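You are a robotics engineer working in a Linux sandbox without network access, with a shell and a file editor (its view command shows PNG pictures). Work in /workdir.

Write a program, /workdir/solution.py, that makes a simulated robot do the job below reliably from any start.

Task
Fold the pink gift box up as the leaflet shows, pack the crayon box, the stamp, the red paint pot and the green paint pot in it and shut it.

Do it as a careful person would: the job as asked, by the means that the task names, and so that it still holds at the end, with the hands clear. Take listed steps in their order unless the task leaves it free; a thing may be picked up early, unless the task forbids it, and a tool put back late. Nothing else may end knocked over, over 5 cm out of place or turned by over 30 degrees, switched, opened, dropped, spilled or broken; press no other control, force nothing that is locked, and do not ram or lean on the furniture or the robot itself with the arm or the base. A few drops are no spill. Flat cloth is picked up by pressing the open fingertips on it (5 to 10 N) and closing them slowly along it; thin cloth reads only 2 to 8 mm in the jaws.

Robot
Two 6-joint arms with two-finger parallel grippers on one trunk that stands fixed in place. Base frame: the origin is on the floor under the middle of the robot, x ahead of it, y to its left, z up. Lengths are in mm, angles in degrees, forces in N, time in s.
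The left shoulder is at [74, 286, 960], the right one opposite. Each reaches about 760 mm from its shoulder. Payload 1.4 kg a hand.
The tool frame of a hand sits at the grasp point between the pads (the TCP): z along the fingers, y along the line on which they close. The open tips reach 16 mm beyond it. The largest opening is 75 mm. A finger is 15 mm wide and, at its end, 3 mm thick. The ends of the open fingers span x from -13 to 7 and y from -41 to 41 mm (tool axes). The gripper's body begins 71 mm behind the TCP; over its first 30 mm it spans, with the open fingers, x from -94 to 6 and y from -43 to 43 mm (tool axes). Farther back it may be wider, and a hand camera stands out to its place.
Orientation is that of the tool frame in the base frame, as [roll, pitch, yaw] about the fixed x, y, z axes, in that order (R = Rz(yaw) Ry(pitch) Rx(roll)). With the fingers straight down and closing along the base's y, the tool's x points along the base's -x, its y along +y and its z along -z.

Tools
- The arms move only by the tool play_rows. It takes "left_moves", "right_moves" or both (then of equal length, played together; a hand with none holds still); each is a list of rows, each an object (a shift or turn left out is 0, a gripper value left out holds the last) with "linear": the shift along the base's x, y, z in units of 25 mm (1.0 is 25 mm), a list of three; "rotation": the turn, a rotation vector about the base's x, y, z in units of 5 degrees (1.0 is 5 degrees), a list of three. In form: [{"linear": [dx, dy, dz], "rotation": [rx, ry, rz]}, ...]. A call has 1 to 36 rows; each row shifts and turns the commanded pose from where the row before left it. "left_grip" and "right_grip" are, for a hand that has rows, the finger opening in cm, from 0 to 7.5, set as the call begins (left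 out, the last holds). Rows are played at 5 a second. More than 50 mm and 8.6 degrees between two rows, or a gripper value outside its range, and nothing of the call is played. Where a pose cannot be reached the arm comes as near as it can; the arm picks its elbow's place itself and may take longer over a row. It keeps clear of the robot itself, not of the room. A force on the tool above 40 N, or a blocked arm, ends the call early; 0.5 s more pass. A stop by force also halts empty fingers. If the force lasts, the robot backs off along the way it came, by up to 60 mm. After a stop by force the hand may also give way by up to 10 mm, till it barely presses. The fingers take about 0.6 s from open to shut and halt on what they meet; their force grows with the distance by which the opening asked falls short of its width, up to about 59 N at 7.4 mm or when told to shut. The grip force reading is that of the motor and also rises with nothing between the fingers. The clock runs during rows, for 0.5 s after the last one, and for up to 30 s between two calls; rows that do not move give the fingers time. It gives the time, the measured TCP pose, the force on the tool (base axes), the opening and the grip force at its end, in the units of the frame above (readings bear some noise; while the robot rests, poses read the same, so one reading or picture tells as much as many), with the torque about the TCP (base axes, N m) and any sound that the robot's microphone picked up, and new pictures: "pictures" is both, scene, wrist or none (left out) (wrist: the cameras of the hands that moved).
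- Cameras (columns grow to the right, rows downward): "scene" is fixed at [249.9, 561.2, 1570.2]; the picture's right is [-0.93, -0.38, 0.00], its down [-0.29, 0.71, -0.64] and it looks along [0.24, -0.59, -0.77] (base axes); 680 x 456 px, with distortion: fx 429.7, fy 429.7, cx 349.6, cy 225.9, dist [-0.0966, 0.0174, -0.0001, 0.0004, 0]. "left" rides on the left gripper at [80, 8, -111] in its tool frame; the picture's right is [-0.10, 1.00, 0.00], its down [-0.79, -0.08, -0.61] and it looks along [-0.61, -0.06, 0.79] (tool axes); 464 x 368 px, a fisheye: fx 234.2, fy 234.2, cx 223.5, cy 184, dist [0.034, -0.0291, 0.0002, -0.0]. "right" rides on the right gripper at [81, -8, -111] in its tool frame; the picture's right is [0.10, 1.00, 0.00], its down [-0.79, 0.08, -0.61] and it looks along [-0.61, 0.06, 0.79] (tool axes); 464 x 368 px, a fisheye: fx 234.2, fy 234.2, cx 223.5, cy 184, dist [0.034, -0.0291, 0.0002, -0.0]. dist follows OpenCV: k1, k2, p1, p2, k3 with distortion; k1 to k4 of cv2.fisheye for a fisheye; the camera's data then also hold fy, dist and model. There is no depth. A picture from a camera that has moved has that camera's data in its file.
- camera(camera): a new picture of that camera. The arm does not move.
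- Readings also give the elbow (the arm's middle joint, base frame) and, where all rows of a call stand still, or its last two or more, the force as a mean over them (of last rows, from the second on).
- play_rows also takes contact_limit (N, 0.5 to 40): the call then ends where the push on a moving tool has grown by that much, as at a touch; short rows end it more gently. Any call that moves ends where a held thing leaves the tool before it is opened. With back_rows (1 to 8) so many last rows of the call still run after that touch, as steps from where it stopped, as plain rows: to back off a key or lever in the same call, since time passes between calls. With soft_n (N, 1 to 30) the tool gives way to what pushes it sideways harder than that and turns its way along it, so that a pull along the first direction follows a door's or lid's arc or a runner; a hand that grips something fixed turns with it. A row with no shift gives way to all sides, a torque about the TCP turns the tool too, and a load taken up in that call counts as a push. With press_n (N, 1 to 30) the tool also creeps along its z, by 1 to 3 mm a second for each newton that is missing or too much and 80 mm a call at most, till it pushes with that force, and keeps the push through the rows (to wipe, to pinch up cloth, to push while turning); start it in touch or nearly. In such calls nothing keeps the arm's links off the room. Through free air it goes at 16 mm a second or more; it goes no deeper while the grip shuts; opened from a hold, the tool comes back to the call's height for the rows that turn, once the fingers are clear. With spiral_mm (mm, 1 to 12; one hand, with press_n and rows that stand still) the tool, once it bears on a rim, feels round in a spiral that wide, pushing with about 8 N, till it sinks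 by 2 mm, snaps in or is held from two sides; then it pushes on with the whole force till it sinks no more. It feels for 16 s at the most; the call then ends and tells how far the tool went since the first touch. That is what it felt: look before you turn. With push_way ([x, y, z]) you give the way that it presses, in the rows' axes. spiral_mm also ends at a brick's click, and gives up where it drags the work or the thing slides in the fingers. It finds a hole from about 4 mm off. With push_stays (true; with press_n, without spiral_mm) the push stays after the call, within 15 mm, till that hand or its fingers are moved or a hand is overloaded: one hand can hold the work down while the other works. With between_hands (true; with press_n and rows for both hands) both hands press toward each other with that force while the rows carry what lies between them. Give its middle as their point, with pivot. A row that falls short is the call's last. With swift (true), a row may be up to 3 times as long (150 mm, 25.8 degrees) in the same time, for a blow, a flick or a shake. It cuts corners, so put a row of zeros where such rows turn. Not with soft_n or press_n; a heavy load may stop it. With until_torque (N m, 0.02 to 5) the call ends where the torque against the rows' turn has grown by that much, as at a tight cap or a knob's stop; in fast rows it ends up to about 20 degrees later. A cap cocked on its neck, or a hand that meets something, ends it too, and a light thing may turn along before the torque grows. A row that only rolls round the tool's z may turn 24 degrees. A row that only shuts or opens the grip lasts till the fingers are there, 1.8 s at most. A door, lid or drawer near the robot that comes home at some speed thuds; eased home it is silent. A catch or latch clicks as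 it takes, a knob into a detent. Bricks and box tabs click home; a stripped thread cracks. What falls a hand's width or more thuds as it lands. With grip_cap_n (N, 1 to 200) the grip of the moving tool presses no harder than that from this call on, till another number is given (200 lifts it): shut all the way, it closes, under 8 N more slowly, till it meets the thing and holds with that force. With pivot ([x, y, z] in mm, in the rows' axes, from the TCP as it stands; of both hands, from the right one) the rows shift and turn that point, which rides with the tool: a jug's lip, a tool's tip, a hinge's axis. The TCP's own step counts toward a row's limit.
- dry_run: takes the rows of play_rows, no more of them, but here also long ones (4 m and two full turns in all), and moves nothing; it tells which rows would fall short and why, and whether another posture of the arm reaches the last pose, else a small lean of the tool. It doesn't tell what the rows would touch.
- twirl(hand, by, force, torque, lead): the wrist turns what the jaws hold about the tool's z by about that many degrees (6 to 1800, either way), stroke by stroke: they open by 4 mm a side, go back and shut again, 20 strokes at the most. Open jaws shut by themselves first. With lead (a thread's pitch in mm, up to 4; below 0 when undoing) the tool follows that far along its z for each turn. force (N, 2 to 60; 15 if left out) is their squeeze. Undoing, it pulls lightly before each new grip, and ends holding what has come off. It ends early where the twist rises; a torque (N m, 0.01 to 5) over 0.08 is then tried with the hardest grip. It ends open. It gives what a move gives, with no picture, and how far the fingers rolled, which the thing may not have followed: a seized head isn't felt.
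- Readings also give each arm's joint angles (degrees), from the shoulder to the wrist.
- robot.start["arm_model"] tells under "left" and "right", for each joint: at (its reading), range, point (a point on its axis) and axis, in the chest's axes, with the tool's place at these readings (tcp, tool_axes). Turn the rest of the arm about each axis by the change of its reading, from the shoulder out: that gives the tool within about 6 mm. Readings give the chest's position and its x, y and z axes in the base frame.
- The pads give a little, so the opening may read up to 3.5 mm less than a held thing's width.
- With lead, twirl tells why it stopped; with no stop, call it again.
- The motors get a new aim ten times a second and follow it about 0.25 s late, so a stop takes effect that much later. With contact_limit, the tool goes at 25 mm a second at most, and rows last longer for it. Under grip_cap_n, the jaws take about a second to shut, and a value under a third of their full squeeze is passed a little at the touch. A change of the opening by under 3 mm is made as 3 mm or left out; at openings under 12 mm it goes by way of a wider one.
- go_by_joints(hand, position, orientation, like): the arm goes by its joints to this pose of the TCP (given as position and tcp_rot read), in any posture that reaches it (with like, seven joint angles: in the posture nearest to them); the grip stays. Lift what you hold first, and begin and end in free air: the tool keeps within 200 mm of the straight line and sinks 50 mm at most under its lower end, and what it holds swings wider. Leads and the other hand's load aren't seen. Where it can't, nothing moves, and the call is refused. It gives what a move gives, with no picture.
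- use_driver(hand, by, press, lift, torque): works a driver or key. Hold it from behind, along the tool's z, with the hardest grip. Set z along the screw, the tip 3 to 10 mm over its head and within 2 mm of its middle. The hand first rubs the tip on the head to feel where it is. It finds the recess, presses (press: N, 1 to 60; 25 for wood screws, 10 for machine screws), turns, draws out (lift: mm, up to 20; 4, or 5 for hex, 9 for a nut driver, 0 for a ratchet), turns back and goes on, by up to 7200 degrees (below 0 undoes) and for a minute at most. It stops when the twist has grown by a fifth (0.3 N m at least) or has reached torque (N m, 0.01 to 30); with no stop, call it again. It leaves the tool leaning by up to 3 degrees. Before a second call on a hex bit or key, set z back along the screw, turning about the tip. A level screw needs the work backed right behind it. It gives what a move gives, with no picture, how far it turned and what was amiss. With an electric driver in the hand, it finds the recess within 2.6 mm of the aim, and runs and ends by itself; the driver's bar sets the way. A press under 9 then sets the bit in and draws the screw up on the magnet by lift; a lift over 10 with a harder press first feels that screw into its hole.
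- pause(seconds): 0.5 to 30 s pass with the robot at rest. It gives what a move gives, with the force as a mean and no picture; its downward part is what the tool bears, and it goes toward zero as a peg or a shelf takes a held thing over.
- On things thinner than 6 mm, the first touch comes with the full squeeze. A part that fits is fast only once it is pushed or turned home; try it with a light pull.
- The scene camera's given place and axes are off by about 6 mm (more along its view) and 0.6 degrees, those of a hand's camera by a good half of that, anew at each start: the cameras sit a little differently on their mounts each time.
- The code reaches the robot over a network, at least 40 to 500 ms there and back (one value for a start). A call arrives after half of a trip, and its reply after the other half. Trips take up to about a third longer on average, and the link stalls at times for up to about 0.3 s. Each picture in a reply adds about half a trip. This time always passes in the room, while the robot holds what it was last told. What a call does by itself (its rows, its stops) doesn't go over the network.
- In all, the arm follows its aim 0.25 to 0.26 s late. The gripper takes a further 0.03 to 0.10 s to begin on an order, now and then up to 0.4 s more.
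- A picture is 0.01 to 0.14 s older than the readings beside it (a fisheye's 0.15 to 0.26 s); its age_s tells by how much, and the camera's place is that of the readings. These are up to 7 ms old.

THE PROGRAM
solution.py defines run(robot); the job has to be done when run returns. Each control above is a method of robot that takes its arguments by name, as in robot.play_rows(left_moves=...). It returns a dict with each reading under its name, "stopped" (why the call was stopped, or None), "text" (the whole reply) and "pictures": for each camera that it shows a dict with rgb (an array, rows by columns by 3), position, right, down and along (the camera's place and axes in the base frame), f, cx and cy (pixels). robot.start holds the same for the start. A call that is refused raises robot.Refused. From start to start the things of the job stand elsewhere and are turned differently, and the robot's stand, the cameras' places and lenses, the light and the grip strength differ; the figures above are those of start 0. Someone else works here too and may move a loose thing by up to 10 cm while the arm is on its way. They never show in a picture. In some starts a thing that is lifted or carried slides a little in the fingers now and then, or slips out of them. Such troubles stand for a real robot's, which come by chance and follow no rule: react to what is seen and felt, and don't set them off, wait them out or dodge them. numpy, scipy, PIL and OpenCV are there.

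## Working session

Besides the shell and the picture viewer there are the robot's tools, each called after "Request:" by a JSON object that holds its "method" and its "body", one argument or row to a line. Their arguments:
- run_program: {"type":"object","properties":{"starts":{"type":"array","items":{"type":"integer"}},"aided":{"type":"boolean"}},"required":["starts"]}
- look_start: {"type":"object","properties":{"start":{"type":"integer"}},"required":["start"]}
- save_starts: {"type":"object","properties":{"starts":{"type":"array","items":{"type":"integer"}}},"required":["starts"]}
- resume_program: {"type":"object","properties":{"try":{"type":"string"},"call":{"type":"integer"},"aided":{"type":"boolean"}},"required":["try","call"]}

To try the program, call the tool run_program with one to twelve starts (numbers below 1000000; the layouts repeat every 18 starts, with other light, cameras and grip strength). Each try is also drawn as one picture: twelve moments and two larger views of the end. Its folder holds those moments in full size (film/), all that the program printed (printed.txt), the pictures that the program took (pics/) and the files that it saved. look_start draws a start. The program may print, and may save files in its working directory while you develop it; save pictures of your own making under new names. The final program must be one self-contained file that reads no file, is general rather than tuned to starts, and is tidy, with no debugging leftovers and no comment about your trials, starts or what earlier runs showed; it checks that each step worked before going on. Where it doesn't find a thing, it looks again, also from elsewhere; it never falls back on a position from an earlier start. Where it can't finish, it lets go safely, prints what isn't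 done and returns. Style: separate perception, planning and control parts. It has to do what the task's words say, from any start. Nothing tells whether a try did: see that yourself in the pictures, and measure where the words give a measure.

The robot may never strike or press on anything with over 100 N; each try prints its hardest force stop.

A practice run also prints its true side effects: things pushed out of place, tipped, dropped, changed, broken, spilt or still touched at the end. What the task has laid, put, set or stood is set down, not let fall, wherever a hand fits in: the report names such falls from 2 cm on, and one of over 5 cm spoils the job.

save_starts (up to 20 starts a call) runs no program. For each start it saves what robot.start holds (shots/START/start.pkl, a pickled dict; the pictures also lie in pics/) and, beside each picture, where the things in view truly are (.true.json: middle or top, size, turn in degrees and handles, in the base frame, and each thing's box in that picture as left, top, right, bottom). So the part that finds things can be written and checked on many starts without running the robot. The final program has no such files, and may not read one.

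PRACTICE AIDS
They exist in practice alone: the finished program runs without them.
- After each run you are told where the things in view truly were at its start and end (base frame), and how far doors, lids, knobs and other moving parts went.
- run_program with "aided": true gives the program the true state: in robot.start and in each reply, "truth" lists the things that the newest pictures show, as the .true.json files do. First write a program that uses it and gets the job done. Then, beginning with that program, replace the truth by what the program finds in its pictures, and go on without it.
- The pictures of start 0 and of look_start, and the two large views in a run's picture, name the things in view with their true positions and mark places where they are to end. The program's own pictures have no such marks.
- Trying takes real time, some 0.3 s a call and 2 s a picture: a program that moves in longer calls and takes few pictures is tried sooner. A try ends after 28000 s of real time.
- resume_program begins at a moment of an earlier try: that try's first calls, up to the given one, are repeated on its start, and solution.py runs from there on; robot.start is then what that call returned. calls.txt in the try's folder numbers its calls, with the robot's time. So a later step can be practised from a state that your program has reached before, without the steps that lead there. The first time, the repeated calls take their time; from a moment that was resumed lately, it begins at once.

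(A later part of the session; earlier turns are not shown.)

Request:
{"method": "run_program", "body": {
  "starts": [18,20,21,22,23,25,26,27,47,31,32,33],
  "aided": true
}}

```text
start 18: the program ran to its end; ended at 729 s after 501 calls; force stops 0; side effects: none; picture: runs/076_start18/film.png
truly, at the start (base frame, mm): pink gift box middle [468.0, 160.0, 741.0], turned 159.0 degrees; crayon box middle [592.0, -303.0, 757.0], turned -87.0 degrees; pink gift box inside top [468.0, 158.0, 743.0], turned 159.0 degrees; stamp middle [427.0, -302.0, 758.0], turned -96.0 degrees; red paint pot middle [510.0, -264.0, 763.0], turned -110.0 degrees; green paint pot middle [510.0, -340.0, 763.0], turned -70.0 degrees; pink gift box right lid wing middle [305.0, 13.0, 741.0], turned to 0.0 degrees (shut 90.0, open 0.0); pink gift box right back ear middle [331.0, 107.0, 741.0], turned to 0.0 degrees (shut 90.0, open 0.0); pink gift box lid middle [398.0, -21.0, 741.0], turned to 0.0 degrees (shut 90.0, open 0.0); pink gift box back wall middle [432.0, 67.0, 741.0], turned to -0.0 degrees (shut 90.0, open 0.0); pink gift box right side middle [367.0, 199.0, 741.0], turned to 0.0 degrees (shut 90.0, open 0.0); pink gift box lid flap middle [366.0, -104.0, 741.0], turned to 0.0 degrees (shut 90.0, open 0.0); pink gift box left lid wing middle [490.0, -59.0, 741.0], turned to 0.0 degrees (shut 90.0, open 0.0); pink gift box left back ear middle [534.0, 28.0, 741.0], turned to 0.0 degrees (shut 90.0, open 0.0); pink gift box right front ear middle [404.0, 294.0, 741.0], turned to -0.0 degrees (shut 90.0, open 0.0); pink gift box left side middle [570.0, 120.0, 741.0], turned to 0.0 degrees (shut 90.0, open 0.0)
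truly, at the end (base frame, mm): pink gift box middle [363.0, 50.0, 741.0], turned -1.0 degrees; crayon box middle [366.0, 81.0, 752.0], turned 178.0 degrees; pink gift box inside top [363.0, 51.0, 743.0], turned -1.0 degrees; stamp middle [362.0, 20.0, 753.0], turned -92.0 degrees; pink gift box wall top middle [362.0, -24.0, 787.0], turned to 90.6 degrees (shut 90.0, open 0.0); pink gift box front wall middle [362.0, -27.0, 764.0], turned to 89.4 degrees (shut 90.0, open 0.0); pink gift box back wall middle [365.0, 127.0, 764.0], turned to 87.4 degrees (shut 90.0, open 0.0); pink gift box inner wall middle [362.0, -20.0, 764.0], turned to 88.6 degrees (shut 90.0, open 0.0); pink gift box lid flap middle [362.0, -15.0, 762.0], turned to 84.2 degrees (shut 90.0, open 0.0); pink gift box left front ear middle [304.0, -23.0, 764.0], turned to 89.6 degrees (shut 90.0, open 0.0); pink gift box left back ear middle [303.0, 124.0, 764.0], turned to 89.4 degrees (shut 90.0, open 0.0); pink gift box right back ear middle [426.0, 122.0, 764.0], turned to 89.4 degrees (shut 90.0, open 0.0); pink gift box lid middle [363.0, 57.0, 783.0], turned to 95.3 degrees (shut 90.0, open 0.0); pink gift box left lid wing middle [282.0, 56.0, 766.0], turned to 91.5 degrees (shut 90.0, open 0.0); pink gift box left side middle [277.0, 51.0, 764.0], turned to 89.7 degrees (shut 90.0, open 0.0); pink gift box right lid wing middle [445.0, 53.0, 766.0], turned to 90.4 degrees (shut 90.0, open 0.0)
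truly, parts that move: pink gift box right lid wing turns from 90 (shut) to 0 (open) degrees: 0 at the start, 0 to 167.4 on the way, 90.4 at the end; pink gift box right back ear turns from 90 (shut) to 0 (open) degrees: 0 at the start, -9.8 to 170.3 on the way, 89.4 at the end; pink gift box lid turns from 90 (shut) to 0 (open) degrees: 0 at the start, -0.2 to 95.3 on the way, 95.3 at the end; pink gift box back wall turns from 90 (shut) to 0 (open) degrees: -0 at the start, -0.1 to 90.8 on the way, 87.4 at the end; pink gift box right side turns from 90 (shut) to 0 (open) degrees: 0 at the start, 0 to 138.6 on the way, 90.3 at the end; pink gift box lid flap turns from 90 (shut) to 0 (open) degrees: 0 at the start, 0 to 108.7 on the way, 84.2 at the end; pink gift box left lid wing turns from 90 (shut) to 0 (open) degrees: 0 at the start, 0 to 168.5 on the way, 91.5 at the end; pink gift box left back ear turns from 90 (shut) to 0 (open) degrees: 0 at the start, -14.3 to 167.8 on the way, 89.4 at the end
calls 501 t 728.8 real 1500 cpu 22

start 20: the program ran to its end; ended at 731 s after 498 calls; force stops 0; side effects: none; picture: runs/076_start20/film.png
truly, at the start (base frame, mm): pink gift box middle [439.0, 268.0, 741.0], turned -152.0 degrees; crayon box middle [516.0, -229.0, 757.0], turned -100.0 degrees; pink gift box inside top [439.0, 266.0, 743.0], turned -152.0 degrees; stamp middle [355.0, -193.0, 758.0], turned -109.0 degrees; red paint pot middle [444.0, -174.0, 763.0], turned -123.0 degrees; green paint pot middle [427.0, -249.0, 763.0], turned -83.0 degrees; pink gift box right back ear middle [390.0, 129.0, 741.0], turned to 0.0 degrees (shut 90.0, open 0.0); pink gift box right side middle [342.0, 216.0, 741.0], turned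 to 0.0 degrees (shut 90.0, open 0.0); pink gift box back wall middle [486.0, 181.0, 741.0], turned to -0.0 degrees (shut 90.0, open 0.0); pink gift box right lid wing middle [444.0, 48.0, 741.0], turned to 0.0 degrees (shut 90.0, open 0.0); goods board middle [433.0, -211.0, 744.0], turned -103.0 degrees; pink gift box right front ear middle [294.0, 306.0, 741.0], turned to -0.0 degrees (shut 90.0, open 0.0); pink gift box lid middle [530.0, 98.0, 741.0], turned to 0.0 degrees (shut 90.0, open 0.0); pink gift box front wall middle [391.0, 355.0, 741.0], turned to -0.0 degrees (shut 90.0, open 0.0); pink gift box wall top middle [379.0, 378.0, 741.0], turned to -0.0 degrees (shut 90.0, open 0.0); pink gift box left back ear middle [581.0, 233.0, 741.0], turned to 0.0 degrees (shut 90.0, open 0.0)
truly, at the end (base frame, mm): pink gift box middle [344.0, 39.0, 741.0], turned 0.0 degrees; pink gift box inside top [344.0, 41.0, 743.0], turned 0.0 degrees; stamp middle [344.0, 5.0, 753.0], turned -90.0 degrees; green paint pot middle [392.0, 2.0, 758.0], turned -83.0 degrees; pink gift box wall top middle [344.0, -34.0, 786.0], turned to 94.4 degrees (shut 90.0, open 0.0); pink gift box back wall middle [345.0, 117.0, 764.0], turned to 87.4 degrees (shut 90.0, open 0.0); pink gift box front wall middle [344.0, -37.0, 764.0], turned to 89.4 degrees (shut 90.0, open 0.0); pink gift box inner wall middle [344.0, -30.0, 764.0], turned to 84.7 degrees (shut 90.0, open 0.0); pink gift box lid flap middle [344.0, -26.0, 762.0], turned to 84.2 degrees (shut 90.0, open 0.0); pink gift box left front ear middle [286.0, -34.0, 763.0], turned to 89.6 degrees (shut 90.0, open 0.0); pink gift box right back ear middle [406.0, 113.0, 764.0], turned to 89.4 degrees (shut 90.0, open 0.0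); pink gift box left back ear middle [284.0, 113.0, 763.0], turned to 89.4 degrees (shut 90.0, open 0.0); pink gift box lid middle [344.0, 46.0, 783.0], turned to 95.3 degrees (shut 90.0, open 0.0); pink gift box right lid wing middle [426.0, 44.0, 766.0], turned to 91.4 degrees (shut 90.0, open 0.0); pink gift box right side middle [431.0, 39.0, 764.0], turned to 89.7 degrees (shut 90.0, open 0.0); pink gift box left side middle [258.0, 40.0, 764.0], turned to 91.1 degrees (shut 90.0, open 0.0)
truly, parts that move: pink gift box right back ear turns from 90 (shut) to 0 (open) degrees: 0 at the start, -18.1 to 167.9 on the way, 89.4 at the end; pink gift box right side turns from 90 (shut) to 0 (open) degrees: 0 at the start, 0 to 142.4 on the way, 89.7 at the end; pink gift box back wall turns from 90 (shut) to 0 (open) degrees: -0 at the start, -0.1 to 90.7 on the way, 87.4 at the end; pink gift box right lid wing turns from 90 (shut) to 0 (open) degrees: 0 at the start, 0 to 169.8 on the way, 91.4 at the end; pink gift box right front ear turns from 90 (shut) to 0 (open) degrees: -0 at the start, -18.1 to 157.1 on the way, 89.6 at the end; pink gift box lid turns from 90 (shut) to 0 (open) degrees: 0 at the start, -0.3 to 95.3 on the way, 95.3 at the end; pink gift box front wall turns from 90 (shut) to 0 (open) degrees: -0 at the start, -1.4 to 90.8 on the way, 89.4 at the end; pink gift box wall top turns from 90 (shut) to 0 (open) degrees: -0 at the start, -0 to 98.6 on the way, 94.4 at the end
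calls 498 t 730.6 real 1584 cpu 22

start 21: the program ran to its end; ended at 717 s after 496 calls; force stops 0; side effects: none; picture: runs/076_start21/film.png
truly, at the start (base frame, mm): pink gift box middle [393.0, 248.0, 741.0], turned -153.0 degrees; crayon box middle [533.0, -165.0, 757.0], turned -59.0 degrees; pink gift box inside top [394.0, 246.0, 743.0], turned -153.0 degrees; stamp middle [386.0, -241.0, 758.0], turned -68.0 degrees; red paint pot middle [442.0, -169.0, 763.0], turned -82.0 degrees; green paint pot middle [478.0, -237.0, 763.0], turned -42.0 degrees; pink gift box right side middle [296.0, 198.0, 741.0], turned to 0.0 degrees (shut 90.0, open 0.0); pink gift box right back ear middle [341.0, 110.0, 741.0], turned to 0.0 degrees (shut 90.0, open 0.0); goods board middle [457.0, -204.0, 744.0], turned -62.0 degrees; pink gift box right lid wing middle [395.0, 28.0, 741.0], turned to 0.0 degrees (shut 90.0, open 0.0); pink gift box back wall middle [439.0, 160.0, 741.0], turned to -0.0 degrees (shut 90.0, open 0.0); pink gift box right front ear middle [250.0, 289.0, 741.0], turned to -0.0 degrees (shut 90.0, open 0.0); pink gift box front wall middle [348.0, 336.0, 741.0], turned to -0.0 degrees (shut 90.0, open 0.0); pink gift box lid middle [482.0, 76.0, 741.0], turned to 0.0 degrees (shut 90.0, open 0.0); pink gift box lid flap middle [522.0, -4.0, 741.0], turned to 0.0 degrees (shut 90.0, open 0.0); pink gift box wall top middle [336.0, 359.0, 741.0], turned to -0.0 degrees (shut 90.0, open 0.0)
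truly, at the end (base frame, mm): pink gift box middle [362.0, 54.0, 741.0], turned 0.0 degrees; crayon box middle [364.0, 82.0, 752.0], turned 1.0 degrees; pink gift box inside top [362.0, 56.0, 743.0], turned 0.0 degrees; stamp middle [361.0, 22.0, 753.0], turned -89.0 degrees; pink gift box wall top middle [363.0, -20.0, 787.0], turned to 90.0 degrees (shut 90.0, open 0.0); pink gift box back wall middle [362.0, 131.0, 764.0], turned to 87.4 degrees (shut 90.0, open 0.0); pink gift box front wall middle [363.0, -23.0, 764.0], turned to 89.4 degrees (shut 90.0, open 0.0); pink gift box inner wall middle [363.0, -16.0, 764.0], turned to 89.2 degrees (shut 90.0, open 0.0); pink gift box lid flap middle [363.0, -11.0, 762.0], turned to 84.3 degrees (shut 90.0, open 0.0); pink gift box left back ear middle [301.0, 127.0, 764.0], turned to 89.4 degrees (shut 90.0, open 0.0); pink gift box left front ear middle [305.0, -20.0, 764.0], turned to 89.6 degrees (shut 90.0, open 0.0); pink gift box right back ear middle [423.0, 128.0, 764.0], turned to 89.4 degrees (shut 90.0, open 0.0); pink gift box lid middle [362.0, 61.0, 783.0], turned to 95.2 degrees (shut 90.0, open 0.0); pink gift box left lid wing middle [281.0, 58.0, 766.0], turned to 91.6 degrees (shut 90.0, open 0.0); pink gift box left side middle [276.0, 53.0, 764.0], turned to 90.1 degrees (shut 90.0, open 0.0); pink gift box right lid wing middle [444.0, 59.0, 766.0], turned to 91.5 degrees (shut 90.0, open 0.0)
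truly, parts that move: pink gift box right side turns from 90 (shut) to 0 (open) degrees: 0 at the start, 0 to 139.7 on the way, 90.1 at the end; pink gift box right back ear turns from 90 (shut) to 0 (open) degrees: 0 at the start, -11.4 to 169.1 on the way, 89.4 at the end; pink gift box right lid wing turns from 90 (shut) to 0 (open) degrees: 0 at the start, 0 to 168 on the way, 91.5 at the end; pink gift box back wall turns from 90 (shut) to 0 (open) degrees: -0 at the start, -0.1 to 90.7 on the way, 87.4 at the end; pink gift box right front ear turns from 90 (shut) to 0 (open) degrees: -0 at the start, -11.4 to 160.2 on the way, 89.6 at the end; pink gift box front wall turns from 90 (shut) to 0 (open) degrees: -0 at the start, -0.4 to 90.8 on the way, 89.4 at the end; pink gift box lid turns from 90 (shut) to 0 (open) degrees: 0 at the start, -0.3 to 95.3 on the way, 95.2 at the end; pink gift box lid flap turns from 90 (shut) to 0 (open) degrees: 0 at the start, 0 to 113.6 on the way, 84.3 at the end
calls 496 t 716.5 real 1546 cpu 21

start 22: the program ran to its end; ended at 721 s after 496 calls; force stops 0; side effects: none; picture: runs/076_start22/film.png
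truly, at the start (base frame, mm): pink gift box middle [477.0, 191.0, 741.0], turned -156.0 degrees; crayon box middle [548.0, -262.0, 757.0], turned -86.0 degrees; pink gift box inside top [478.0, 189.0, 743.0], turned -156.0 degrees; stamp middle [384.0, -265.0, 758.0], turned -95.0 degrees; red paint pot middle [466.0, -226.0, 763.0], turned -109.0 degrees; green paint pot middle [467.0, -302.0, 763.0], turned -69.0 degrees; pink gift box right side middle [377.0, 146.0, 741.0], turned to 0.0 degrees (shut 90.0, open 0.0); pink gift box right back ear middle [418.0, 56.0, 741.0], turned to 0.0 degrees (shut 90.0, open 0.0); pink gift box right front ear middle [336.0, 238.0, 741.0], turned to -0.0 degrees (shut 90.0, open 0.0); pink gift box right lid wing middle [468.0, -29.0, 741.0], turned to 0.0 degrees (shut 90.0, open 0.0); pink gift box back wall middle [518.0, 100.0, 741.0], turned to -0.0 degrees (shut 90.0, open 0.0); pink gift box front wall middle [436.0, 281.0, 741.0], turned to -0.0 degrees (shut 90.0, open 0.0); pink gift box wall top middle [425.0, 305.0, 741.0], turned to -0.0 degrees (shut 90.0, open 0.0); pink gift box inner wall middle [415.0, 328.0, 741.0], turned to 0.0 degrees (shut 90.0, open 0.0); pink gift box lid middle [557.0, 15.0, 741.0], turned to 0.0 degrees (shut 90.0, open 0.0); goods board middle [464.0, -264.0, 744.0], turned -89.0 degrees
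truly, at the end (base frame, mm): pink gift box middle [365.0, 47.0, 741.0], turned 0.0 degrees; crayon box middle [367.0, 75.0, 752.0], turned 1.0 degrees; pink gift box inside top [365.0, 49.0, 743.0], turned 0.0 degrees; stamp middle [362.0, 17.0, 753.0], turned -90.0 degrees; pink gift box wall top middle [366.0, -26.0, 786.0], turned to 90.7 degrees (shut 90.0, open 0.0); pink gift box front wall middle [366.0, -30.0, 764.0], turned to 89.4 degrees (shut 90.0, open 0.0); pink gift box back wall middle [365.0, 125.0, 764.0], turned to 87.4 degrees (shut 90.0, open 0.0); pink gift box inner wall middle [366.0, -22.0, 764.0], turned to 88.4 degrees (shut 90.0, open 0.0); pink gift box lid flap middle [366.0, -18.0, 762.0], turned to 84.3 degrees (shut 90.0, open 0.0); pink gift box left front ear middle [308.0, -26.0, 764.0], turned to 89.6 degrees (shut 90.0, open 0.0); pink gift box left back ear middle [304.0, 121.0, 764.0], turned to 89.4 degrees (shut 90.0, open 0.0); pink gift box right back ear middle [426.0, 121.0, 764.0], turned to 89.4 degrees (shut 90.0, open 0.0); pink gift box lid middle [365.0, 54.0, 783.0], turned to 95.3 degrees (shut 90.0, open 0.0); pink gift box left side middle [279.0, 47.0, 764.0], turned to 90.9 degrees (shut 90.0, open 0.0); pink gift box left lid wing middle [284.0, 52.0, 766.0], turned to 90.6 degrees (shut 90.0, open 0.0); pink gift box right lid wing middle [447.0, 53.0, 766.0], turned to 91.1 degrees (shut 90.0, open 0.0)
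truly, parts that move: pink gift box right side turns from 90 (shut) to 0 (open) degrees: 0 at the start, 0 to 138.4 on the way, 89.7 at the end; pink gift box right back ear turns from 90 (shut) to 0 (open) degrees: 0 at the start, -8.7 to 167.3 on the way, 89.4 at the end; pink gift box right front ear turns from 90 (shut) to 0 (open) degrees: -0 at the start, -8.8 to 162 on the way, 89.6 at the end; pink gift box right lid wing turns from 90 (shut) to 0 (open) degrees: 0 at the start, 0 to 167.1 on the way, 91.1 at the end; pink gift box back wall turns from 90 (shut) to 0 (open) degrees: -0 at the start, -0.1 to 90.7 on the way, 87.4 at the end; pink gift box front wall turns from 90 (shut) to 0 (open) degrees: -0 at the start, -0 to 90.7 on the way, 89.4 at the end; pink gift box wall top turns from 90 (shut) to 0 (open) degrees: -0 at the start, -0 to 98.6 on the way, 90.7 at the end; pink gift box inner wall turns from 90 (shut) to 0 (open) degrees: 0 at the start, -2.4 to 106.6 on the way, 88.4 at the end
calls 496 t 721.2 real 1565 cpu 22

start 23: the program ran to its end; ended at 766 s after 517 calls; force stops 0; side effects: none; picture: runs/076_start23/film.png
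truly, at the start (base frame, mm): pink gift box middle [498.0, 237.0, 741.0], turned -171.0 degrees; crayon box middle [598.0, -196.0, 757.0], turned -92.0 degrees; pink gift box inside top [499.0, 235.0, 743.0], turned -171.0 degrees; stamp middle [434.0, -183.0, 758.0], turned -101.0 degrees; red paint pot middle [519.0, -152.0, 763.0], turned -115.0 degrees; green paint pot middle [513.0, -228.0, 763.0], turned -75.0 degrees; pink gift box right back ear middle [406.0, 122.0, 741.0], turned to 0.0 degrees (shut 90.0, open 0.0); pink gift box right side middle [390.0, 219.0, 741.0], turned to 0.0 degrees (shut 90.0, open 0.0); pink gift box right lid wing middle [431.0, 27.0, 741.0], turned to 0.0 degrees (shut 90.0, open 0.0); goods board middle [513.0, -189.0, 744.0], turned -95.0 degrees; pink gift box right front ear middle [375.0, 320.0, 741.0], turned to -0.0 degrees (shut 90.0, open 0.0); pink gift box back wall middle [514.0, 138.0, 741.0], turned to -0.0 degrees (shut 90.0, open 0.0); pink gift box lid middle [528.0, 46.0, 741.0], turned to 0.0 degrees (shut 90.0, open 0.0); pink gift box lid flap middle [542.0, -43.0, 741.0], turned to 0.0 degrees (shut 90.0, open 0.0); pink gift box front wall middle [483.0, 335.0, 741.0], turned to -0.0 degrees (shut 90.0, open 0.0); pink gift box wall top middle [479.0, 360.0, 741.0], turned to -0.0 degrees (shut 90.0, open 0.0)
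truly, at the end (base frame, mm): pink gift box middle [359.0, 50.0, 741.0], turned 0.0 degrees; crayon box middle [361.0, 79.0, 752.0], turned -1.0 degrees; pink gift box inside top [359.0, 52.0, 743.0], turned 0.0 degrees; stamp middle [360.0, 19.0, 753.0], turned -90.0 degrees; pink gift box wall top middle [359.0, -24.0, 787.0], turned to 90.5 degrees (shut 90.0, open 0.0); pink gift box front wall middle [359.0, -27.0, 764.0], turned to 89.4 degrees (shut 90.0, open 0.0); pink gift box inner wall middle [359.0, -20.0, 764.0], turned to 88.6 degrees (shut 90.0, open 0.0); pink gift box back wall middle [359.0, 128.0, 764.0], turned to 87.4 degrees (shut 90.0, open 0.0); pink gift box lid flap middle [359.0, -15.0, 762.0], turned to 84.3 degrees (shut 90.0, open 0.0); pink gift box left front ear middle [301.0, -23.0, 764.0], turned to 89.6 degrees (shut 90.0, open 0.0); pink gift box right back ear middle [420.0, 123.0, 764.0], turned to 89.4 degrees (shut 90.0, open 0.0); pink gift box left back ear middle [298.0, 124.0, 764.0], turned to 89.4 degrees (shut 90.0, open 0.0); pink gift box lid middle [359.0, 57.0, 783.0], turned to 95.3 degrees (shut 90.0, open 0.0); pink gift box left side middle [273.0, 50.0, 764.0], turned to 89.9 degrees (shut 90.0, open 0.0); pink gift box left lid wing middle [277.0, 55.0, 766.0], turned to 89.8 degrees (shut 90.0, open 0.0); pink gift box right lid wing middle [441.0, 55.0, 766.0], turned to 90.3 degrees (shut 90.0, open 0.0)
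truly, parts that move: pink gift box right back ear turns from 90 (shut) to 0 (open) degrees: 0 at the start, -7.6 to 169.2 on the way, 89.4 at the end; pink gift box right side turns from 90 (shut) to 0 (open) degrees: 0 at the start, 0 to 137.8 on the way, 90.3 at the end; pink gift box right lid wing turns from 90 (shut) to 0 (open) degrees: 0 at the start, 0 to 165.9 on the way, 90.3 at the end; pink gift box right front ear turns from 90 (shut) to 0 (open) degrees: -0 at the start, -7.7 to 158.5 on the way, 89.6 at the end; pink gift box back wall turns from 90 (shut) to 0 (open) degrees: -0 at the start, -0.3 to 90.7 on the way, 87.4 at the end; pink gift box lid turns from 90 (shut) to 0 (open) degrees: 0 at the start, -0.3 to 95.3 on the way, 95.3 at the end; pink gift box lid flap turns from 90 (shut) to 0 (open) degrees: 0 at the start, 0 to 113.9 on the way, 84.3 at the end; pink gift box front wall turns from 90 (shut) to 0 (open) degrees: -0 at the start, -0 to 90.9 on the way, 89.4 at the end
calls 517 t 765.4 real 1632 cpu 23

start 25: the program ran to its end; ended at 870 s after 488 calls; force stops 0; side effects: none; picture: runs/076_start25/film.png
truly, at the start (base frame, mm): pink gift box middle [362.0, 237.0, 741.0], turned 167.0 degrees; crayon box middle [486.0, -212.0, 757.0], turned -86.0 degrees; pink gift box inside top [361.0, 236.0, 743.0], turned 167.0 degrees; stamp middle [321.0, -215.0, 758.0], turned -95.0 degrees; red paint pot middle [403.0, -176.0, 763.0], turned -109.0 degrees; green paint pot middle [404.0, -252.0, 763.0], turned -69.0 degrees; pink gift box right lid wing middle [221.0, 69.0, 741.0], turned to 0.0 degrees (shut 90.0, open 0.0); pink gift box lid middle [318.0, 49.0, 741.0], turned to 0.0 degrees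 (shut 90.0, open 0.0); pink gift box lid flap middle [298.0, -38.0, 741.0], turned to 0.0 degrees (shut 90.0, open 0.0); pink gift box right back ear middle [233.0, 166.0, 741.0], turned to 0.0 degrees (shut 90.0, open 0.0); pink gift box back wall middle [339.0, 141.0, 741.0], turned to -0.0 degrees (shut 90.0, open 0.0); pink gift box left lid wing middle [414.0, 24.0, 741.0], turned to 0.0 degrees (shut 90.0, open 0.0); goods board middle [401.0, -214.0, 744.0], turned -89.0 degrees; pink gift box right side middle [255.0, 262.0, 741.0], turned to 0.0 degrees (shut 90.0, open 0.0); pink gift box left back ear middle [446.0, 117.0, 741.0], turned to 0.0 degrees (shut 90.0, open 0.0); pink gift box left side middle [468.0, 213.0, 741.0], turned to 0.0 degrees (shut 90.0, open 0.0)
truly, at the end (base frame, mm): pink gift box middle [363.0, 59.0, 741.0], turned 0.0 degrees; pink gift box inside top [363.0, 61.0, 743.0], turned 0.0 degrees; stamp middle [362.0, 28.0, 753.0], turned -180.0 degrees; red paint pot middle [312.0, 28.0, 758.0], turned -109.0 degrees; green paint pot middle [407.0, 29.0, 758.0], turned -69.0 degrees; pink gift box wall top middle [364.0, -14.0, 786.0], turned to 90.8 degrees (shut 90.0, open 0.0); pink gift box front wall middle [364.0, -17.0, 764.0], turned to 89.4 degrees (shut 90.0, open 0.0); pink gift box back wall middle [363.0, 137.0, 764.0], turned to 87.4 degrees (shut 90.0, open 0.0); pink gift box inner wall middle [364.0, -10.0, 764.0], turned to 88.3 degrees (shut 90.0, open 0.0); pink gift box lid flap middle [364.0, -6.0, 762.0], turned to 84.3 degrees (shut 90.0, open 0.0); pink gift box left front ear middle [306.0, -14.0, 764.0], turned to 89.6 degrees (shut 90.0, open 0.0); pink gift box right back ear middle [424.0, 133.0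, 764.0], turned to 89.4 degrees (shut 90.0, open 0.0); pink gift box left back ear middle [302.0, 132.0, 764.0], turned to 89.4 degrees (shut 90.0, open 0.0); pink gift box lid middle [363.0, 66.0, 783.0], turned to 95.3 degrees (shut 90.0, open 0.0); pink gift box left side middle [277.0, 59.0, 764.0], turned to 90.5 degrees (shut 90.0, open 0.0); pink gift box left lid wing middle [282.0, 64.0, 766.0], turned to 91.4 degrees (shut 90.0, open 0.0)
truly, parts that move: pink gift box right lid wing turns from 90 (shut) to 0 (open) degrees: 0 at the start, 0 to 167.4 on the way, 91.6 at the end; pink gift box lid turns from 90 (shut) to 0 (open) degrees: 0 at the start, -0.3 to 95.3 on the way, 95.3 at the end; pink gift box lid flap turns from 90 (shut) to 0 (open) degrees: 0 at the start, 0 to 110.2 on the way, 84.3 at the end; pink gift box right back ear turns from 90 (shut) to 0 (open) degrees: 0 at the start, -11.5 to 165.6 on the way, 89.4 at the end; pink gift box back wall turns from 90 (shut) to 0 (open) degrees: -0 at the start, -0.3 to 90.7 on the way, 87.4 at the end; pink gift box left lid wing turns from 90 (shut) to 0 (open) degrees: 0 at the start, 0 to 167.2 on the way, 91.4 at the end; pink gift box right side turns from 90 (shut) to 0 (open) degrees: 0 at the start, 0 to 139.7 on the way, 90 at the end; pink gift box left back ear turns from 90 (shut) to 0 (open) degrees: 0 at the start, -9 to 167.4 on the way, 89.4 at the end
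calls 488 t 869.6 real 1686 cpu 22

start 26: the program ran to its end; ended at 752 s after 501 calls; force stops 0; side effects: none; picture: runs/076_start26/film.png
truly, at the start (base frame, mm): pink gift box middle [414.0, 241.0, 741.0], turned 179.0 degrees; crayon box middle [415.0, -242.0, 757.0], turned 114.0 degrees; pink gift box inside top [414.0, 240.0, 743.0], turned 179.0 degrees; stamp middle [568.0, -182.0, 758.0], turned 105.0 degrees; red paint pot middle [505.0, -247.0, 763.0], turned 91.0 degrees; green paint pot middle [477.0, -177.0, 763.0], turned 131.0 degrees; pink gift box right lid wing middle [313.0, 46.0, 741.0], turned to 0.0 degrees (shut 90.0, open 0.0); pink gift box right back ear middle [304.0, 144.0, 741.0], turned to 0.0 degrees (shut 90.0, open 0.0); pink gift box lid middle [412.0, 48.0, 741.0], turned to 0.0 degrees (shut 90.0, open 0.0); pink gift box lid flap middle [411.0, -41.0, 741.0], turned to 0.0 degrees (shut 90.0, open 0.0); pink gift box back wall middle [413.0, 142.0, 741.0], turned to -0.0 degrees (shut 90.0, open 0.0); pink gift box right side middle [304.0, 242.0, 741.0], turned to 0.0 degrees (shut 90.0, open 0.0); goods board middle [494.0, -211.0, 744.0], turned 111.0 degrees; pink gift box left lid wing middle [511.0, 44.0, 741.0], turned to 0.0 degrees (shut 90.0, open 0.0); pink gift box left back ear middle [522.0, 142.0, 741.0], turned to 0.0 degrees (shut 90.0, open 0.0); pink gift box right front ear middle [305.0, 344.0, 741.0], turned to -0.0 degrees (shut 90.0, open 0.0)
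truly, at the end (base frame, mm): pink gift box middle [354.0, 54.0, 741.0], turned 0.0 degrees; crayon box middle [358.0, 85.0, 752.0], turned 180.0 degrees; pink gift box inside top [354.0, 55.0, 743.0], turned 0.0 degrees; stamp middle [353.0, 22.0, 753.0], turned 90.0 degrees; pink gift box wall top middle [354.0, -20.0, 787.0], turned to 90.6 degrees (shut 90.0, open 0.0); pink gift box back wall middle [354.0, 131.0, 764.0], turned to 87.4 degrees (shut 90.0, open 0.0); pink gift box front wall middle [354.0, -23.0, 764.0], turned to 89.4 degrees (shut 90.0, open 0.0); pink gift box inner wall middle [354.0, -16.0, 764.0], turned to 88.5 degrees (shut 90.0, open 0.0); pink gift box lid flap middle [354.0, -11.0, 762.0], turned to 84.3 degrees (shut 90.0, open 0.0); pink gift box left front ear middle [296.0, -20.0, 764.0], turned to 89.6 degrees (shut 90.0, open 0.0); pink gift box left back ear middle [293.0, 127.0, 764.0], turned to 89.4 degrees (shut 90.0, open 0.0); pink gift box right back ear middle [415.0, 127.0, 764.0], turned to 89.4 degrees (shut 90.0, open 0.0); pink gift box lid middle [354.0, 61.0, 783.0], turned to 95.3 degrees (shut 90.0, open 0.0); pink gift box left lid wing middle [273.0, 59.0, 766.0], turned to 91.9 degrees (shut 90.0, open 0.0); pink gift box left side middle [268.0, 54.0, 764.0], turned to 90.0 degrees (shut 90.0, open 0.0); pink gift box right lid wing middle [436.0, 59.0, 766.0], turned to 90.5 degrees (shut 90.0, open 0.0)
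truly, parts that move: pink gift box right lid wing turns from 90 (shut) to 0 (open) degrees: 0 at the start, 0 to 166.9 on the way, 90.5 at the end; pink gift box right back ear turns from 90 (shut) to 0 (open) degrees: 0 at the start, -15.9 to 169.6 on the way, 89.4 at the end; pink gift box lid turns from 90 (shut) to 0 (open) degrees: 0 at the start, -0.4 to 95.3 on the way, 95.3 at the end; pink gift box lid flap turns from 90 (shut) to 0 (open) degrees: 0 at the start, 0 to 116.1 on the way, 84.3 at the end; pink gift box back wall turns from 90 (shut) to 0 (open) degrees: -0 at the start, -0.2 to 90.7 on the way, 87.4 at the end; pink gift box right side turns from 90 (shut) to 0 (open) degrees: 0 at the start, 0 to 141.7 on the way, 90.4 at the end; pink gift box left lid wing turns from 90 (shut) to 0 (open) degrees: 0 at the start, 0 to 169.6 on the way, 91.9 at the end; pink gift box left back ear turns from 90 (shut) to 0 (open) degrees: 0 at the start, -14.9 to 166.3 on the way, 89.4 at the end
calls 501 t 751.2 real 1539 cpu 21

start 27: the program ran to its end; ended at 836 s after 496 calls; force stops 0; side effects: none; picture: runs/076_start27/film.png
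truly, at the start (base frame, mm): pink gift box middle [484.0, 127.0, 741.0], turned 172.0 degrees; crayon box middle [339.0, -297.0, 757.0], turned 91.0 degrees; pink gift box inside top [484.0, 125.0, 743.0], turned 172.0 degrees; stamp middle [504.0, -302.0, 758.0], turned 82.0 degrees; red paint pot middle [420.0, -337.0, 763.0], turned 68.0 degrees; green paint pot middle [423.0, -261.0, 763.0], turned 108.0 degrees; pink gift box right back ear middle [362.0, 45.0, 741.0], turned to 0.0 degrees (shut 90.0, open 0.0); pink gift box right lid wing middle [358.0, -53.0, 741.0], turned to 0.0 degrees (shut 90.0, open 0.0); goods board middle [424.0, -299.0, 744.0], turned 88.0 degrees; pink gift box right side middle [376.0, 143.0, 741.0], turned to 0.0 degrees (shut 90.0, open 0.0); pink gift box lid flap middle [443.0, -153.0, 741.0], turned to 0.0 degrees (shut 90.0, open 0.0); pink gift box back wall middle [470.0, 29.0, 741.0], turned to -0.0 degrees (shut 90.0, open 0.0); pink gift box lid middle [456.0, -64.0, 741.0], turned to 0.0 degrees (shut 90.0, open 0.0); pink gift box right front ear middle [390.0, 243.0, 741.0], turned to -0.0 degrees (shut 90.0, open 0.0); pink gift box front wall middle [498.0, 225.0, 741.0], turned to -0.0 degrees (shut 90.0, open 0.0); pink gift box left lid wing middle [554.0, -81.0, 741.0], turned to 0.0 degrees (shut 90.0, open 0.0)
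truly, at the end (base frame, mm): pink gift box middle [362.0, 44.0, 741.0], turned 0.0 degrees; crayon box middle [380.0, 74.0, 752.0], turned -3.0 degrees; pink gift box inside top [362.0, 46.0, 743.0], turned 0.0 degrees; red paint pot middle [312.0, 13.0, 758.0], turned 68.0 degrees; green paint pot middle [411.0, 11.0, 758.0], turned 168.0 degrees; pink gift box wall top middle [362.0, -29.0, 786.0], turned to 92.1 degrees (shut 90.0, open 0.0); pink gift box front wall middle [362.0, -33.0, 764.0], turned to 89.4 degrees (shut 90.0, open 0.0); pink gift box inner wall middle [362.0, -25.0, 764.0], turned to 87.0 degrees (shut 90.0, open 0.0); pink gift box back wall middle [362.0, 122.0, 764.0], turned to 87.4 degrees (shut 90.0, open 0.0); pink gift box lid flap middle [362.0, -21.0, 762.0], turned to 84.3 degrees (shut 90.0, open 0.0); pink gift box left front ear middle [305.0, -29.0, 764.0], turned to 89.6 degrees (shut 90.0, open 0.0); pink gift box right back ear middle [423.0, 118.0, 764.0], turned to 89.4 degrees (shut 90.0, open 0.0); pink gift box left back ear middle [302.0, 118.0, 764.0], turned to 89.4 degrees (shut 90.0, open 0.0); pink gift box lid middle [362.0, 51.0, 783.0], turned to 95.3 degrees (shut 90.0, open 0.0); pink gift box left lid wing middle [281.0, 49.0, 766.0], turned to 91.3 degrees (shut 90.0, open 0.0); pink gift box left side middle [276.0, 44.0, 764.0], turned to 90.7 degrees (shut 90.0, open 0.0)
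truly, parts that move: pink gift box right back ear turns from 90 (shut) to 0 (open) degrees: 0 at the start, -8.7 to 165.2 on the way, 89.4 at the end; pink gift box right lid wing turns from 90 (shut) to 0 (open) degrees: 0 at the start, 0 to 165.9 on the way, 90.9 at the end; pink gift box right side turns from 90 (shut) to 0 (open) degrees: 0 at the start, 0 to 138.3 on the way, 89.7 at the end; pink gift box lid flap turns from 90 (shut) to 0 (open) degrees: 0 at the start, 0 to 110.6 on the way, 84.3 at the end; pink gift box back wall turns from 90 (shut) to 0 (open) degrees: -0 at the start, -0.3 to 90.7 on the way, 87.4 at the end; pink gift box lid turns from 90 (shut) to 0 (open) degrees: 0 at the start, -0.3 to 95.3 on the way, 95.3 at the end; pink gift box right front ear turns from 90 (shut) to 0 (open) degrees: -0 at the start, -8.7 to 157.6 on the way, 89.6 at the end; pink gift box front wall turns from 90 (shut) to 0 (open) degrees: -0 at the start, -0 to 90.7 on the way, 89.4 at the end
calls 496 t 835.3 real 1671 cpu 22

start 47: the program ran to its end; ended at 807 s after 568 calls; force stops 1, the hardest at 40 N; side effects: gift box is still touched; gift box left side is still touched; picture: runs/076_start47/film.png
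truly, at the start (base frame, mm): pink gift box middle [401.0, 124.0, 741.0], turned -179.0 degrees; crayon box middle [475.0, -312.0, 757.0], turned -88.0 degrees; pink gift box inside top [401.0, 123.0, 743.0], turned -179.0 degrees; stamp middle [310.0, -308.0, 758.0], turned -97.0 degrees; red paint pot middle [394.0, -272.0, 763.0], turned -111.0 degrees; green paint pot middle [392.0, -348.0, 763.0], turned -71.0 degrees; pink gift box right back ear middle [295.0, 23.0, 741.0], turned to 0.0 degrees (shut 90.0, open 0.0); pink gift box right side middle [292.0, 122.0, 741.0], turned to 0.0 degrees (shut 90.0, open 0.0); goods board middle [390.0, -310.0, 744.0], turned -91.0 degrees; pink gift box right lid wing middle [307.0, -74.0, 741.0], turned to 0.0 degrees (shut 90.0, open 0.0); pink gift box back wall middle [404.0, 25.0, 741.0], turned to -0.0 degrees (shut 90.0, open 0.0); pink gift box lid flap middle [409.0, -158.0, 741.0], turned to 0.0 degrees (shut 90.0, open 0.0); pink gift box lid middle [406.0, -69.0, 741.0], turned to 0.0 degrees (shut 90.0, open 0.0); pink gift box right front ear middle [290.0, 223.0, 741.0], turned to -0.0 degrees (shut 90.0, open 0.0); pink gift box front wall middle [399.0, 224.0, 741.0], turned to -0.0 degrees (shut 90.0, open 0.0); pink gift box wall top middle [398.0, 249.0, 741.0], turned to -0.0 degrees (shut 90.0, open 0.0)
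truly, at the end (base frame, mm): pink gift box middle [362.0, 137.0, 741.0], turned -3.0 degrees; crayon box middle [475.0, -312.0, 757.0], turned -88.0 degrees; pink gift box inside top [363.0, 139.0, 743.0], turned -3.0 degrees; stamp middle [310.0, -308.0, 758.0], turned -97.0 degrees; red paint pot middle [394.0, -272.0, 763.0], turned -111.0 degrees; green paint pot middle [392.0, -348.0, 763.0], turned -71.0 degrees; pink gift box left side middle [275.0, 142.0, 764.0], turned to 86.4 degrees (shut 90.0, open 0.0); pink gift box left back ear middle [280.0, 240.0, 764.0], turned to 0.5 degrees (shut 90.0, open 0.0); pink gift box back wall middle [368.0, 236.0, 742.0], turned to 0.0 degrees (shut 90.0, open 0.0); pink gift box left front ear middle [299.0, 65.0, 766.0], turned to 84.5 degrees (shut 90.0, open 0.0); pink gift box inner wall middle [358.0, 55.0, 790.0], turned to 69.4 degrees (shut 90.0, open 0.0); pink gift box front wall middle [358.0, 47.0, 759.0], turned to 52.1 degrees (shut 90.0, open 0.0); pink gift box left lid wing middle [292.0, 338.0, 759.0], turned to 93.2 degrees (shut 90.0, open 0.0); pink gift box right side middle [452.0, 133.0, 764.0], turned to 82.6 degrees (shut 90.0, open 0.0); pink gift box right back ear middle [457.0, 231.0, 764.0], turned to 0.4 degrees (shut 90.0, open 0.0); pink gift box wall top middle [357.0, 34.0, 781.0], turned to 42.2 degrees (shut 90.0, open 0.0)
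truly, parts that move: pink gift box right back ear turns from 90 (shut) to 0 (open) degrees: 0 at the start, -10.6 to 0.5 on the way, 0.4 at the end; pink gift box right side turns from 90 (shut) to 0 (open) degrees: 0 at the start, 0 to 139.1 on the way, 82.6 at the end; pink gift box right lid wing turns from 90 (shut) to 0 (open) degrees: 0 at the start, 0 to 168.5 on the way, 92 at the end; pink gift box back wall turns from 90 (shut) to 0 (open) degrees: -0 at the start, -0.1 to 0.9 on the way, 0 at the end; pink gift box lid flap turns from 90 (shut) to 0 (open) degrees: 0 at the start, 0 to 113.4 on the way, 56.5 at the end; pink gift box lid turns from 90 (shut) to 0 (open) degrees: 0 at the start, 0 to 0.1 on the way, -0 at the end; pink gift box right front ear turns from 90 (shut) to 0 (open) degrees: -0 at the start, -10.7 to 155.8 on the way, 81.6 at the end; pink gift box front wall turns from 90 (shut) to 0 (open) degrees: -0 at the start, -0 to 90.6 on the way, 52.1 at the end
TROUBLE the front wall does not lock
calls 568 t 807.3 real 1790 cpu 25

start 31: the program ran to its end; ended at 734 s after 499 calls; force stops 0; side effects: none; picture: runs/076_start31/film.png
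truly, at the start (base frame, mm): pink gift box middle [461.0, 213.0, 741.0], turned 175.0 degrees; crayon box middle [602.0, -194.0, 757.0], turned -79.0 degrees; pink gift box inside top [461.0, 211.0, 743.0], turned 175.0 degrees; stamp middle [439.0, -218.0, 758.0], turned -88.0 degrees; red paint pot middle [516.0, -168.0, 763.0], turned -102.0 degrees; green paint pot middle [527.0, -244.0, 763.0], turned -62.0 degrees; pink gift box right back ear middle [344.0, 124.0, 741.0], turned to 0.0 degrees (shut 90.0, open 0.0); pink gift box right lid wing middle [345.0, 26.0, 741.0], turned to 0.0 degrees (shut 90.0, open 0.0); pink gift box right side middle [352.0, 223.0, 741.0], turned to 0.0 degrees (shut 90.0, open 0.0); pink gift box lid flap middle [437.0, -69.0, 741.0], turned to 0.0 degrees (shut 90.0, open 0.0); pink gift box back wall middle [453.0, 114.0, 741.0], turned to -0.0 degrees (shut 90.0, open 0.0); pink gift box lid middle [444.0, 21.0, 741.0], turned to 0.0 degrees (shut 90.0, open 0.0); goods board middle [518.0, -207.0, 744.0], turned -82.0 degrees; pink gift box right front ear middle [361.0, 324.0, 741.0], turned to -0.0 degrees (shut 90.0, open 0.0); pink gift box left lid wing middle [543.0, 9.0, 741.0], turned to 0.0 degrees (shut 90.0, open 0.0); pink gift box front wall middle [470.0, 312.0, 741.0], turned to -0.0 degrees (shut 90.0, open 0.0)
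truly, at the end (base frame, mm): pink gift box middle [372.0, 54.0, 741.0], turned 0.0 degrees; crayon box middle [372.0, 80.0, 752.0], turned -1.0 degrees; pink gift box inside top [372.0, 55.0, 743.0], turned 0.0 degrees; stamp middle [372.0, 24.0, 753.0], turned -90.0 degrees; pink gift box wall top middle [372.0, -20.0, 787.0], turned to 87.8 degrees (shut 90.0, open 0.0); pink gift box back wall middle [371.0, 131.0, 764.0], turned to 87.6 degrees (shut 90.0, open 0.0); pink gift box front wall middle [372.0, -23.0, 764.0], turned to 89.4 degrees (shut 90.0, open 0.0); pink gift box inner wall middle [372.0, -16.0, 765.0], turned to 91.2 degrees (shut 90.0, open 0.0); pink gift box lid flap middle [372.0, -12.0, 762.0], turned to 84.6 degrees (shut 90.0, open 0.0); pink gift box left front ear middle [315.0, -20.0, 763.0], turned to 89.6 degrees (shut 90.0, open 0.0); pink gift box right back ear middle [433.0, 126.0, 764.0], turned to 91.6 degrees (shut 90.0, open 0.0); pink gift box left back ear middle [311.0, 126.0, 763.0], turned to 92.1 degrees (shut 90.0, open 0.0); pink gift box lid middle [372.0, 61.0, 783.0], turned to 95.0 degrees (shut 90.0, open 0.0); pink gift box left side middle [286.0, 53.0, 764.0], turned to 91.6 degrees (shut 90.0, open 0.0); pink gift box left lid wing middle [290.0, 58.0, 766.0], turned to 91.3 degrees (shut 90.0, open 0.0); pink gift box right lid wing middle [453.0, 59.0, 766.0], turned to 91.8 degrees (shut 90.0, open 0.0)
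truly, parts that move: pink gift box right back ear turns from 90 (shut) to 0 (open) degrees: 0 at the start, -10.5 to 167.5 on the way, 91.6 at the end; pink gift box right lid wing turns from 90 (shut) to 0 (open) degrees: 0 at the start, 0 to 169 on the way, 91.8 at the end; pink gift box right side turns from 90 (shut) to 0 (open) degrees: 0 at the start, 0 to 139.3 on the way, 89.7 at the end; pink gift box lid flap turns from 90 (shut) to 0 (open) degrees: 0 at the start, 0 to 112.2 on the way, 84.6 at the end; pink gift box back wall turns from 90 (shut) to 0 (open) degrees: -0 at the start, -0.1 to 90.7 on the way, 87.6 at the end; pink gift box lid turns from 90 (shut) to 0 (open) degrees: 0 at the start, -0.2 to 95 on the way, 95 at the end; pink gift box right front ear turns from 90 (shut) to 0 (open) degrees: -0 at the start, -10.5 to 160.4 on the way, 89.6 at the end; pink gift box left lid wing turns from 90 (shut) to 0 (open) degrees: 0 at the start, 0 to 169.3 on the way, 91.3 at the end
calls 499 t 733.6 real 1530 cpu 22

start 32: the program ran to its end; ended at 684 s after 491 calls; force stops 0; side effects: none; picture: runs/076_start32/film.png
truly, at the start (base frame, mm): pink gift box middle [497.0, 198.0, 741.0], turned -160.0 degrees; crayon box middle [599.0, -242.0, 757.0], turned -93.0 degrees; pink gift box inside top [498.0, 196.0, 743.0], turned -160.0 degrees; stamp middle [435.0, -224.0, 758.0], turned -102.0 degrees; red paint pot middle [521.0, -195.0, 763.0], turned -116.0 degrees; green paint pot middle [513.0, -271.0, 763.0], turned -76.0 degrees; pink gift box right back ear middle [428.0, 68.0, 741.0], turned to 0.0 degrees (shut 90.0, open 0.0); pink gift box right side middle [394.0, 161.0, 741.0], turned to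 0.0 degrees (shut 90.0, open 0.0); pink gift box right front ear middle [360.0, 257.0, 741.0], turned to -0.0 degrees (shut 90.0, open 0.0); pink gift box right lid wing middle [470.0, -20.0, 741.0], turned to 0.0 degrees (shut 90.0, open 0.0); pink gift box back wall middle [530.0, 104.0, 741.0], turned to -0.0 degrees (shut 90.0, open 0.0); pink gift box lid middle [562.0, 16.0, 741.0], turned to 0.0 degrees (shut 90.0, open 0.0); pink gift box front wall middle [464.0, 291.0, 741.0], turned to -0.0 degrees (shut 90.0, open 0.0); pink gift box wall top middle [455.0, 316.0, 741.0], turned to -0.0 degrees (shut 90.0, open 0.0); pink gift box inner wall middle [446.0, 340.0, 741.0], turned to 0.0 degrees (shut 90.0, open 0.0); pink gift box lid flap middle [592.0, -68.0, 741.0], turned to 0.0 degrees (shut 90.0, open 0.0)
truly, at the end (base frame, mm): pink gift box middle [354.0, 45.0, 741.0], turned -1.0 degrees; crayon box middle [353.0, 76.0, 752.0], turned 179.0 degrees; pink gift box inside top [354.0, 47.0, 743.0], turned -1.0 degrees; stamp middle [354.0, 14.0, 753.0], turned -91.0 degrees; pink gift box wall top middle [353.0, -29.0, 786.0], turned to 92.6 degrees (shut 90.0, open 0.0); pink gift box front wall middle [353.0, -32.0, 764.0], turned to 89.4 degrees (shut 90.0, open 0.0); pink gift box inner wall middle [353.0, -25.0, 764.0], turned to 86.5 degrees (shut 90.0, open 0.0); pink gift box back wall middle [355.0, 123.0, 764.0], turned to 87.4 degrees (shut 90.0, open 0.0); pink gift box lid flap middle [353.0, -20.0, 762.0], turned to 84.3 degrees (shut 90.0, open 0.0); pink gift box left front ear middle [296.0, -28.0, 763.0], turned to 89.6 degrees (shut 90.0, open 0.0); pink gift box right back ear middle [416.0, 118.0, 764.0], turned to 89.4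 degrees (shut 90.0, open 0.0); pink gift box left back ear middle [294.0, 119.0, 763.0], turned to 89.5 degrees (shut 90.0, open 0.0); pink gift box lid middle [354.0, 52.0, 783.0], turned to 95.3 degrees (shut 90.0, open 0.0); pink gift box left side middle [268.0, 46.0, 764.0], turned to 91.5 degrees (shut 90.0, open 0.0); pink gift box left lid wing middle [272.0, 51.0, 766.0], turned to 89.9 degrees (shut 90.0, open 0.0); pink gift box right lid wing middle [436.0, 49.0, 766.0], turned to 91.3 degrees (shut 90.0, open 0.0)
truly, parts that move: pink gift box right back ear turns from 90 (shut) to 0 (open) degrees: 0 at the start, -16.6 to 167.3 on the way, 89.4 at the end; pink gift box right side turns from 90 (shut) to 0 (open) degrees: 0 at the start, 0 to 141.9 on the way, 89.7 at the end; pink gift box right front ear turns from 90 (shut) to 0 (open) degrees: -0 at the start, -16.6 to 160 on the way, 89.6 at the end; pink gift box right lid wing turns from 90 (shut) to 0 (open) degrees: 0 at the start, 0 to 169.3 on the way, 91.3 at the end; pink gift box back wall turns from 90 (shut) to 0 (open) degrees: -0 at the start, -0.2 to 90.7 on the way, 87.4 at the end; pink gift box lid turns from 90 (shut) to 0 (open) degrees: 0 at the start, -0.4 to 95.3 on the way, 95.3 at the end; pink gift box front wall turns from 90 (shut) to 0 (open) degrees: -0 at the start, -0 to 90.7 on the way, 89.4 at the end; pink gift box wall top turns from 90 (shut) to 0 (open) degrees: -0 at the start, -0 to 98.7 on the way, 92.6 at the end
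calls 491 t 683.4 real 1436 cpu 22

start 33: the program ran to its end; ended at 978 s after 640 calls; force stops 0; side effects: none; picture: runs/076_start33/film.png
truly, at the start (base frame, mm): pink gift box middle [438.0, 107.0, 741.0], turned 158.0 degrees; crayon box middle [620.0, -289.0, 757.0], turned -82.0 degrees; pink gift box inside top [437.0, 105.0, 743.0], turned 158.0 degrees; stamp middle [455.0, -305.0, 758.0], turned -91.0 degrees; red paint pot middle [534.0, -259.0, 763.0], turned -105.0 degrees; green paint pot middle [542.0, -335.0, 763.0], turned -65.0 degrees; pink gift box right back ear middle [300.0, 56.0, 741.0], turned to 0.0 degrees (shut 90.0, open 0.0); pink gift box right lid wing middle [273.0, -39.0, 741.0], turned to 0.0 degrees (shut 90.0, open 0.0); pink gift box back wall middle [401.0, 15.0, 741.0], turned to -0.0 degrees (shut 90.0, open 0.0); pink gift box lid middle [366.0, -73.0, 741.0], turned to -0.0 degrees (shut 90.0, open 0.0); pink gift box right side middle [336.0, 147.0, 741.0], turned to 0.0 degrees (shut 90.0, open 0.0); pink gift box lid flap middle [333.0, -156.0, 741.0], turned to 0.0 degrees (shut 90.0, open 0.0); pink gift box left lid wing middle [457.0, -112.0, 741.0], turned to 0.0 degrees (shut 90.0, open 0.0); pink gift box left back ear middle [502.0, -25.0, 741.0], turned to 0.0 degrees (shut 90.0, open 0.0); pink gift box right front ear middle [374.0, 242.0, 741.0], turned to -0.0 degrees (shut 90.0, open 0.0); pink gift box front wall middle [474.0, 199.0, 741.0], turned to -0.0 degrees (shut 90.0, open 0.0)
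truly, at the end (base frame, mm): pink gift box middle [360.0, 38.0, 741.0], turned 8.0 degrees; crayon box middle [364.0, 67.0, 752.0], turned -174.0 degrees; pink gift box inside top [359.0, 40.0, 743.0], turned 8.0 degrees; red paint pot middle [301.0, 15.0, 758.0], turned -136.0 degrees; green paint pot middle [396.0, 12.0, 758.0], turned -56.0 degrees; pink gift box wall top middle [370.0, -35.0, 787.0], turned to 89.7 degrees (shut 90.0, open 0.0); pink gift box front wall middle [371.0, -38.0, 764.0], turned to 89.4 degrees (shut 90.0, open 0.0); pink gift box back wall middle [348.0, 115.0, 764.0], turned to 87.4 degrees (shut 90.0, open 0.0); pink gift box inner wall middle [370.0, -31.0, 764.0], turned to 89.4 degrees (shut 90.0, open 0.0); pink gift box lid flap middle [369.0, -27.0, 762.0], turned to 84.2 degrees (shut 90.0, open 0.0); pink gift box left front ear middle [313.0, -43.0, 764.0], turned to 89.6 degrees (shut 90.0, open 0.0); pink gift box right back ear middle [409.0, 119.0, 763.0], turned to 89.4 degrees (shut 90.0, open 0.0); pink gift box left back ear middle [289.0, 102.0, 764.0], turned to 89.4 degrees (shut 90.0, open 0.0); pink gift box lid middle [359.0, 45.0, 783.0], turned to 95.3 degrees (shut 90.0, open 0.0); pink gift box left side middle [274.0, 25.0, 764.0], turned to 90.4 degrees (shut 90.0, open 0.0); pink gift box left lid wing middle [277.0, 31.0, 766.0], turned to 88.2 degrees (shut 90.0, open 0.0)
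truly, parts that move: pink gift box right back ear turns from 90 (shut) to 0 (open) degrees: 0 at the start, -14.7 to 168.2 on the way, 89.4 at the end; pink gift box right lid wing turns from 90 (shut) to 0 (open) degrees: 0 at the start, 0 to 168.9 on the way, 91.5 at the end; pink gift box back wall turns from 90 (shut) to 0 (open) degrees: -0 at the start, -0.1 to 90.7 on the way, 87.4 at the end; pink gift box lid turns from 90 (shut) to 0 (open) degrees: -0 at the start, -0.3 to 95.3 on the way, 95.3 at the end; pink gift box right side turns from 90 (shut) to 0 (open) degrees: 0 at the start, 0 to 141.5 on the way, 91.1 at the end; pink gift box lid flap turns from 90 (shut) to 0 (open) degrees: 0 at the start, 0 to 113 on the way, 84.2 at the end; pink gift box left lid wing turns from 90 (shut) to 0 (open) degrees: 0 at the start, 0 to 170.1 on the way, 88.2 at the end; pink gift box left back ear turns from 90 (shut) to 0 (open) degrees: 0 at the start, -17 to 167.2 on the way, 89.4 at the end
calls 640 t 977.6 real 1978 cpu 31
```

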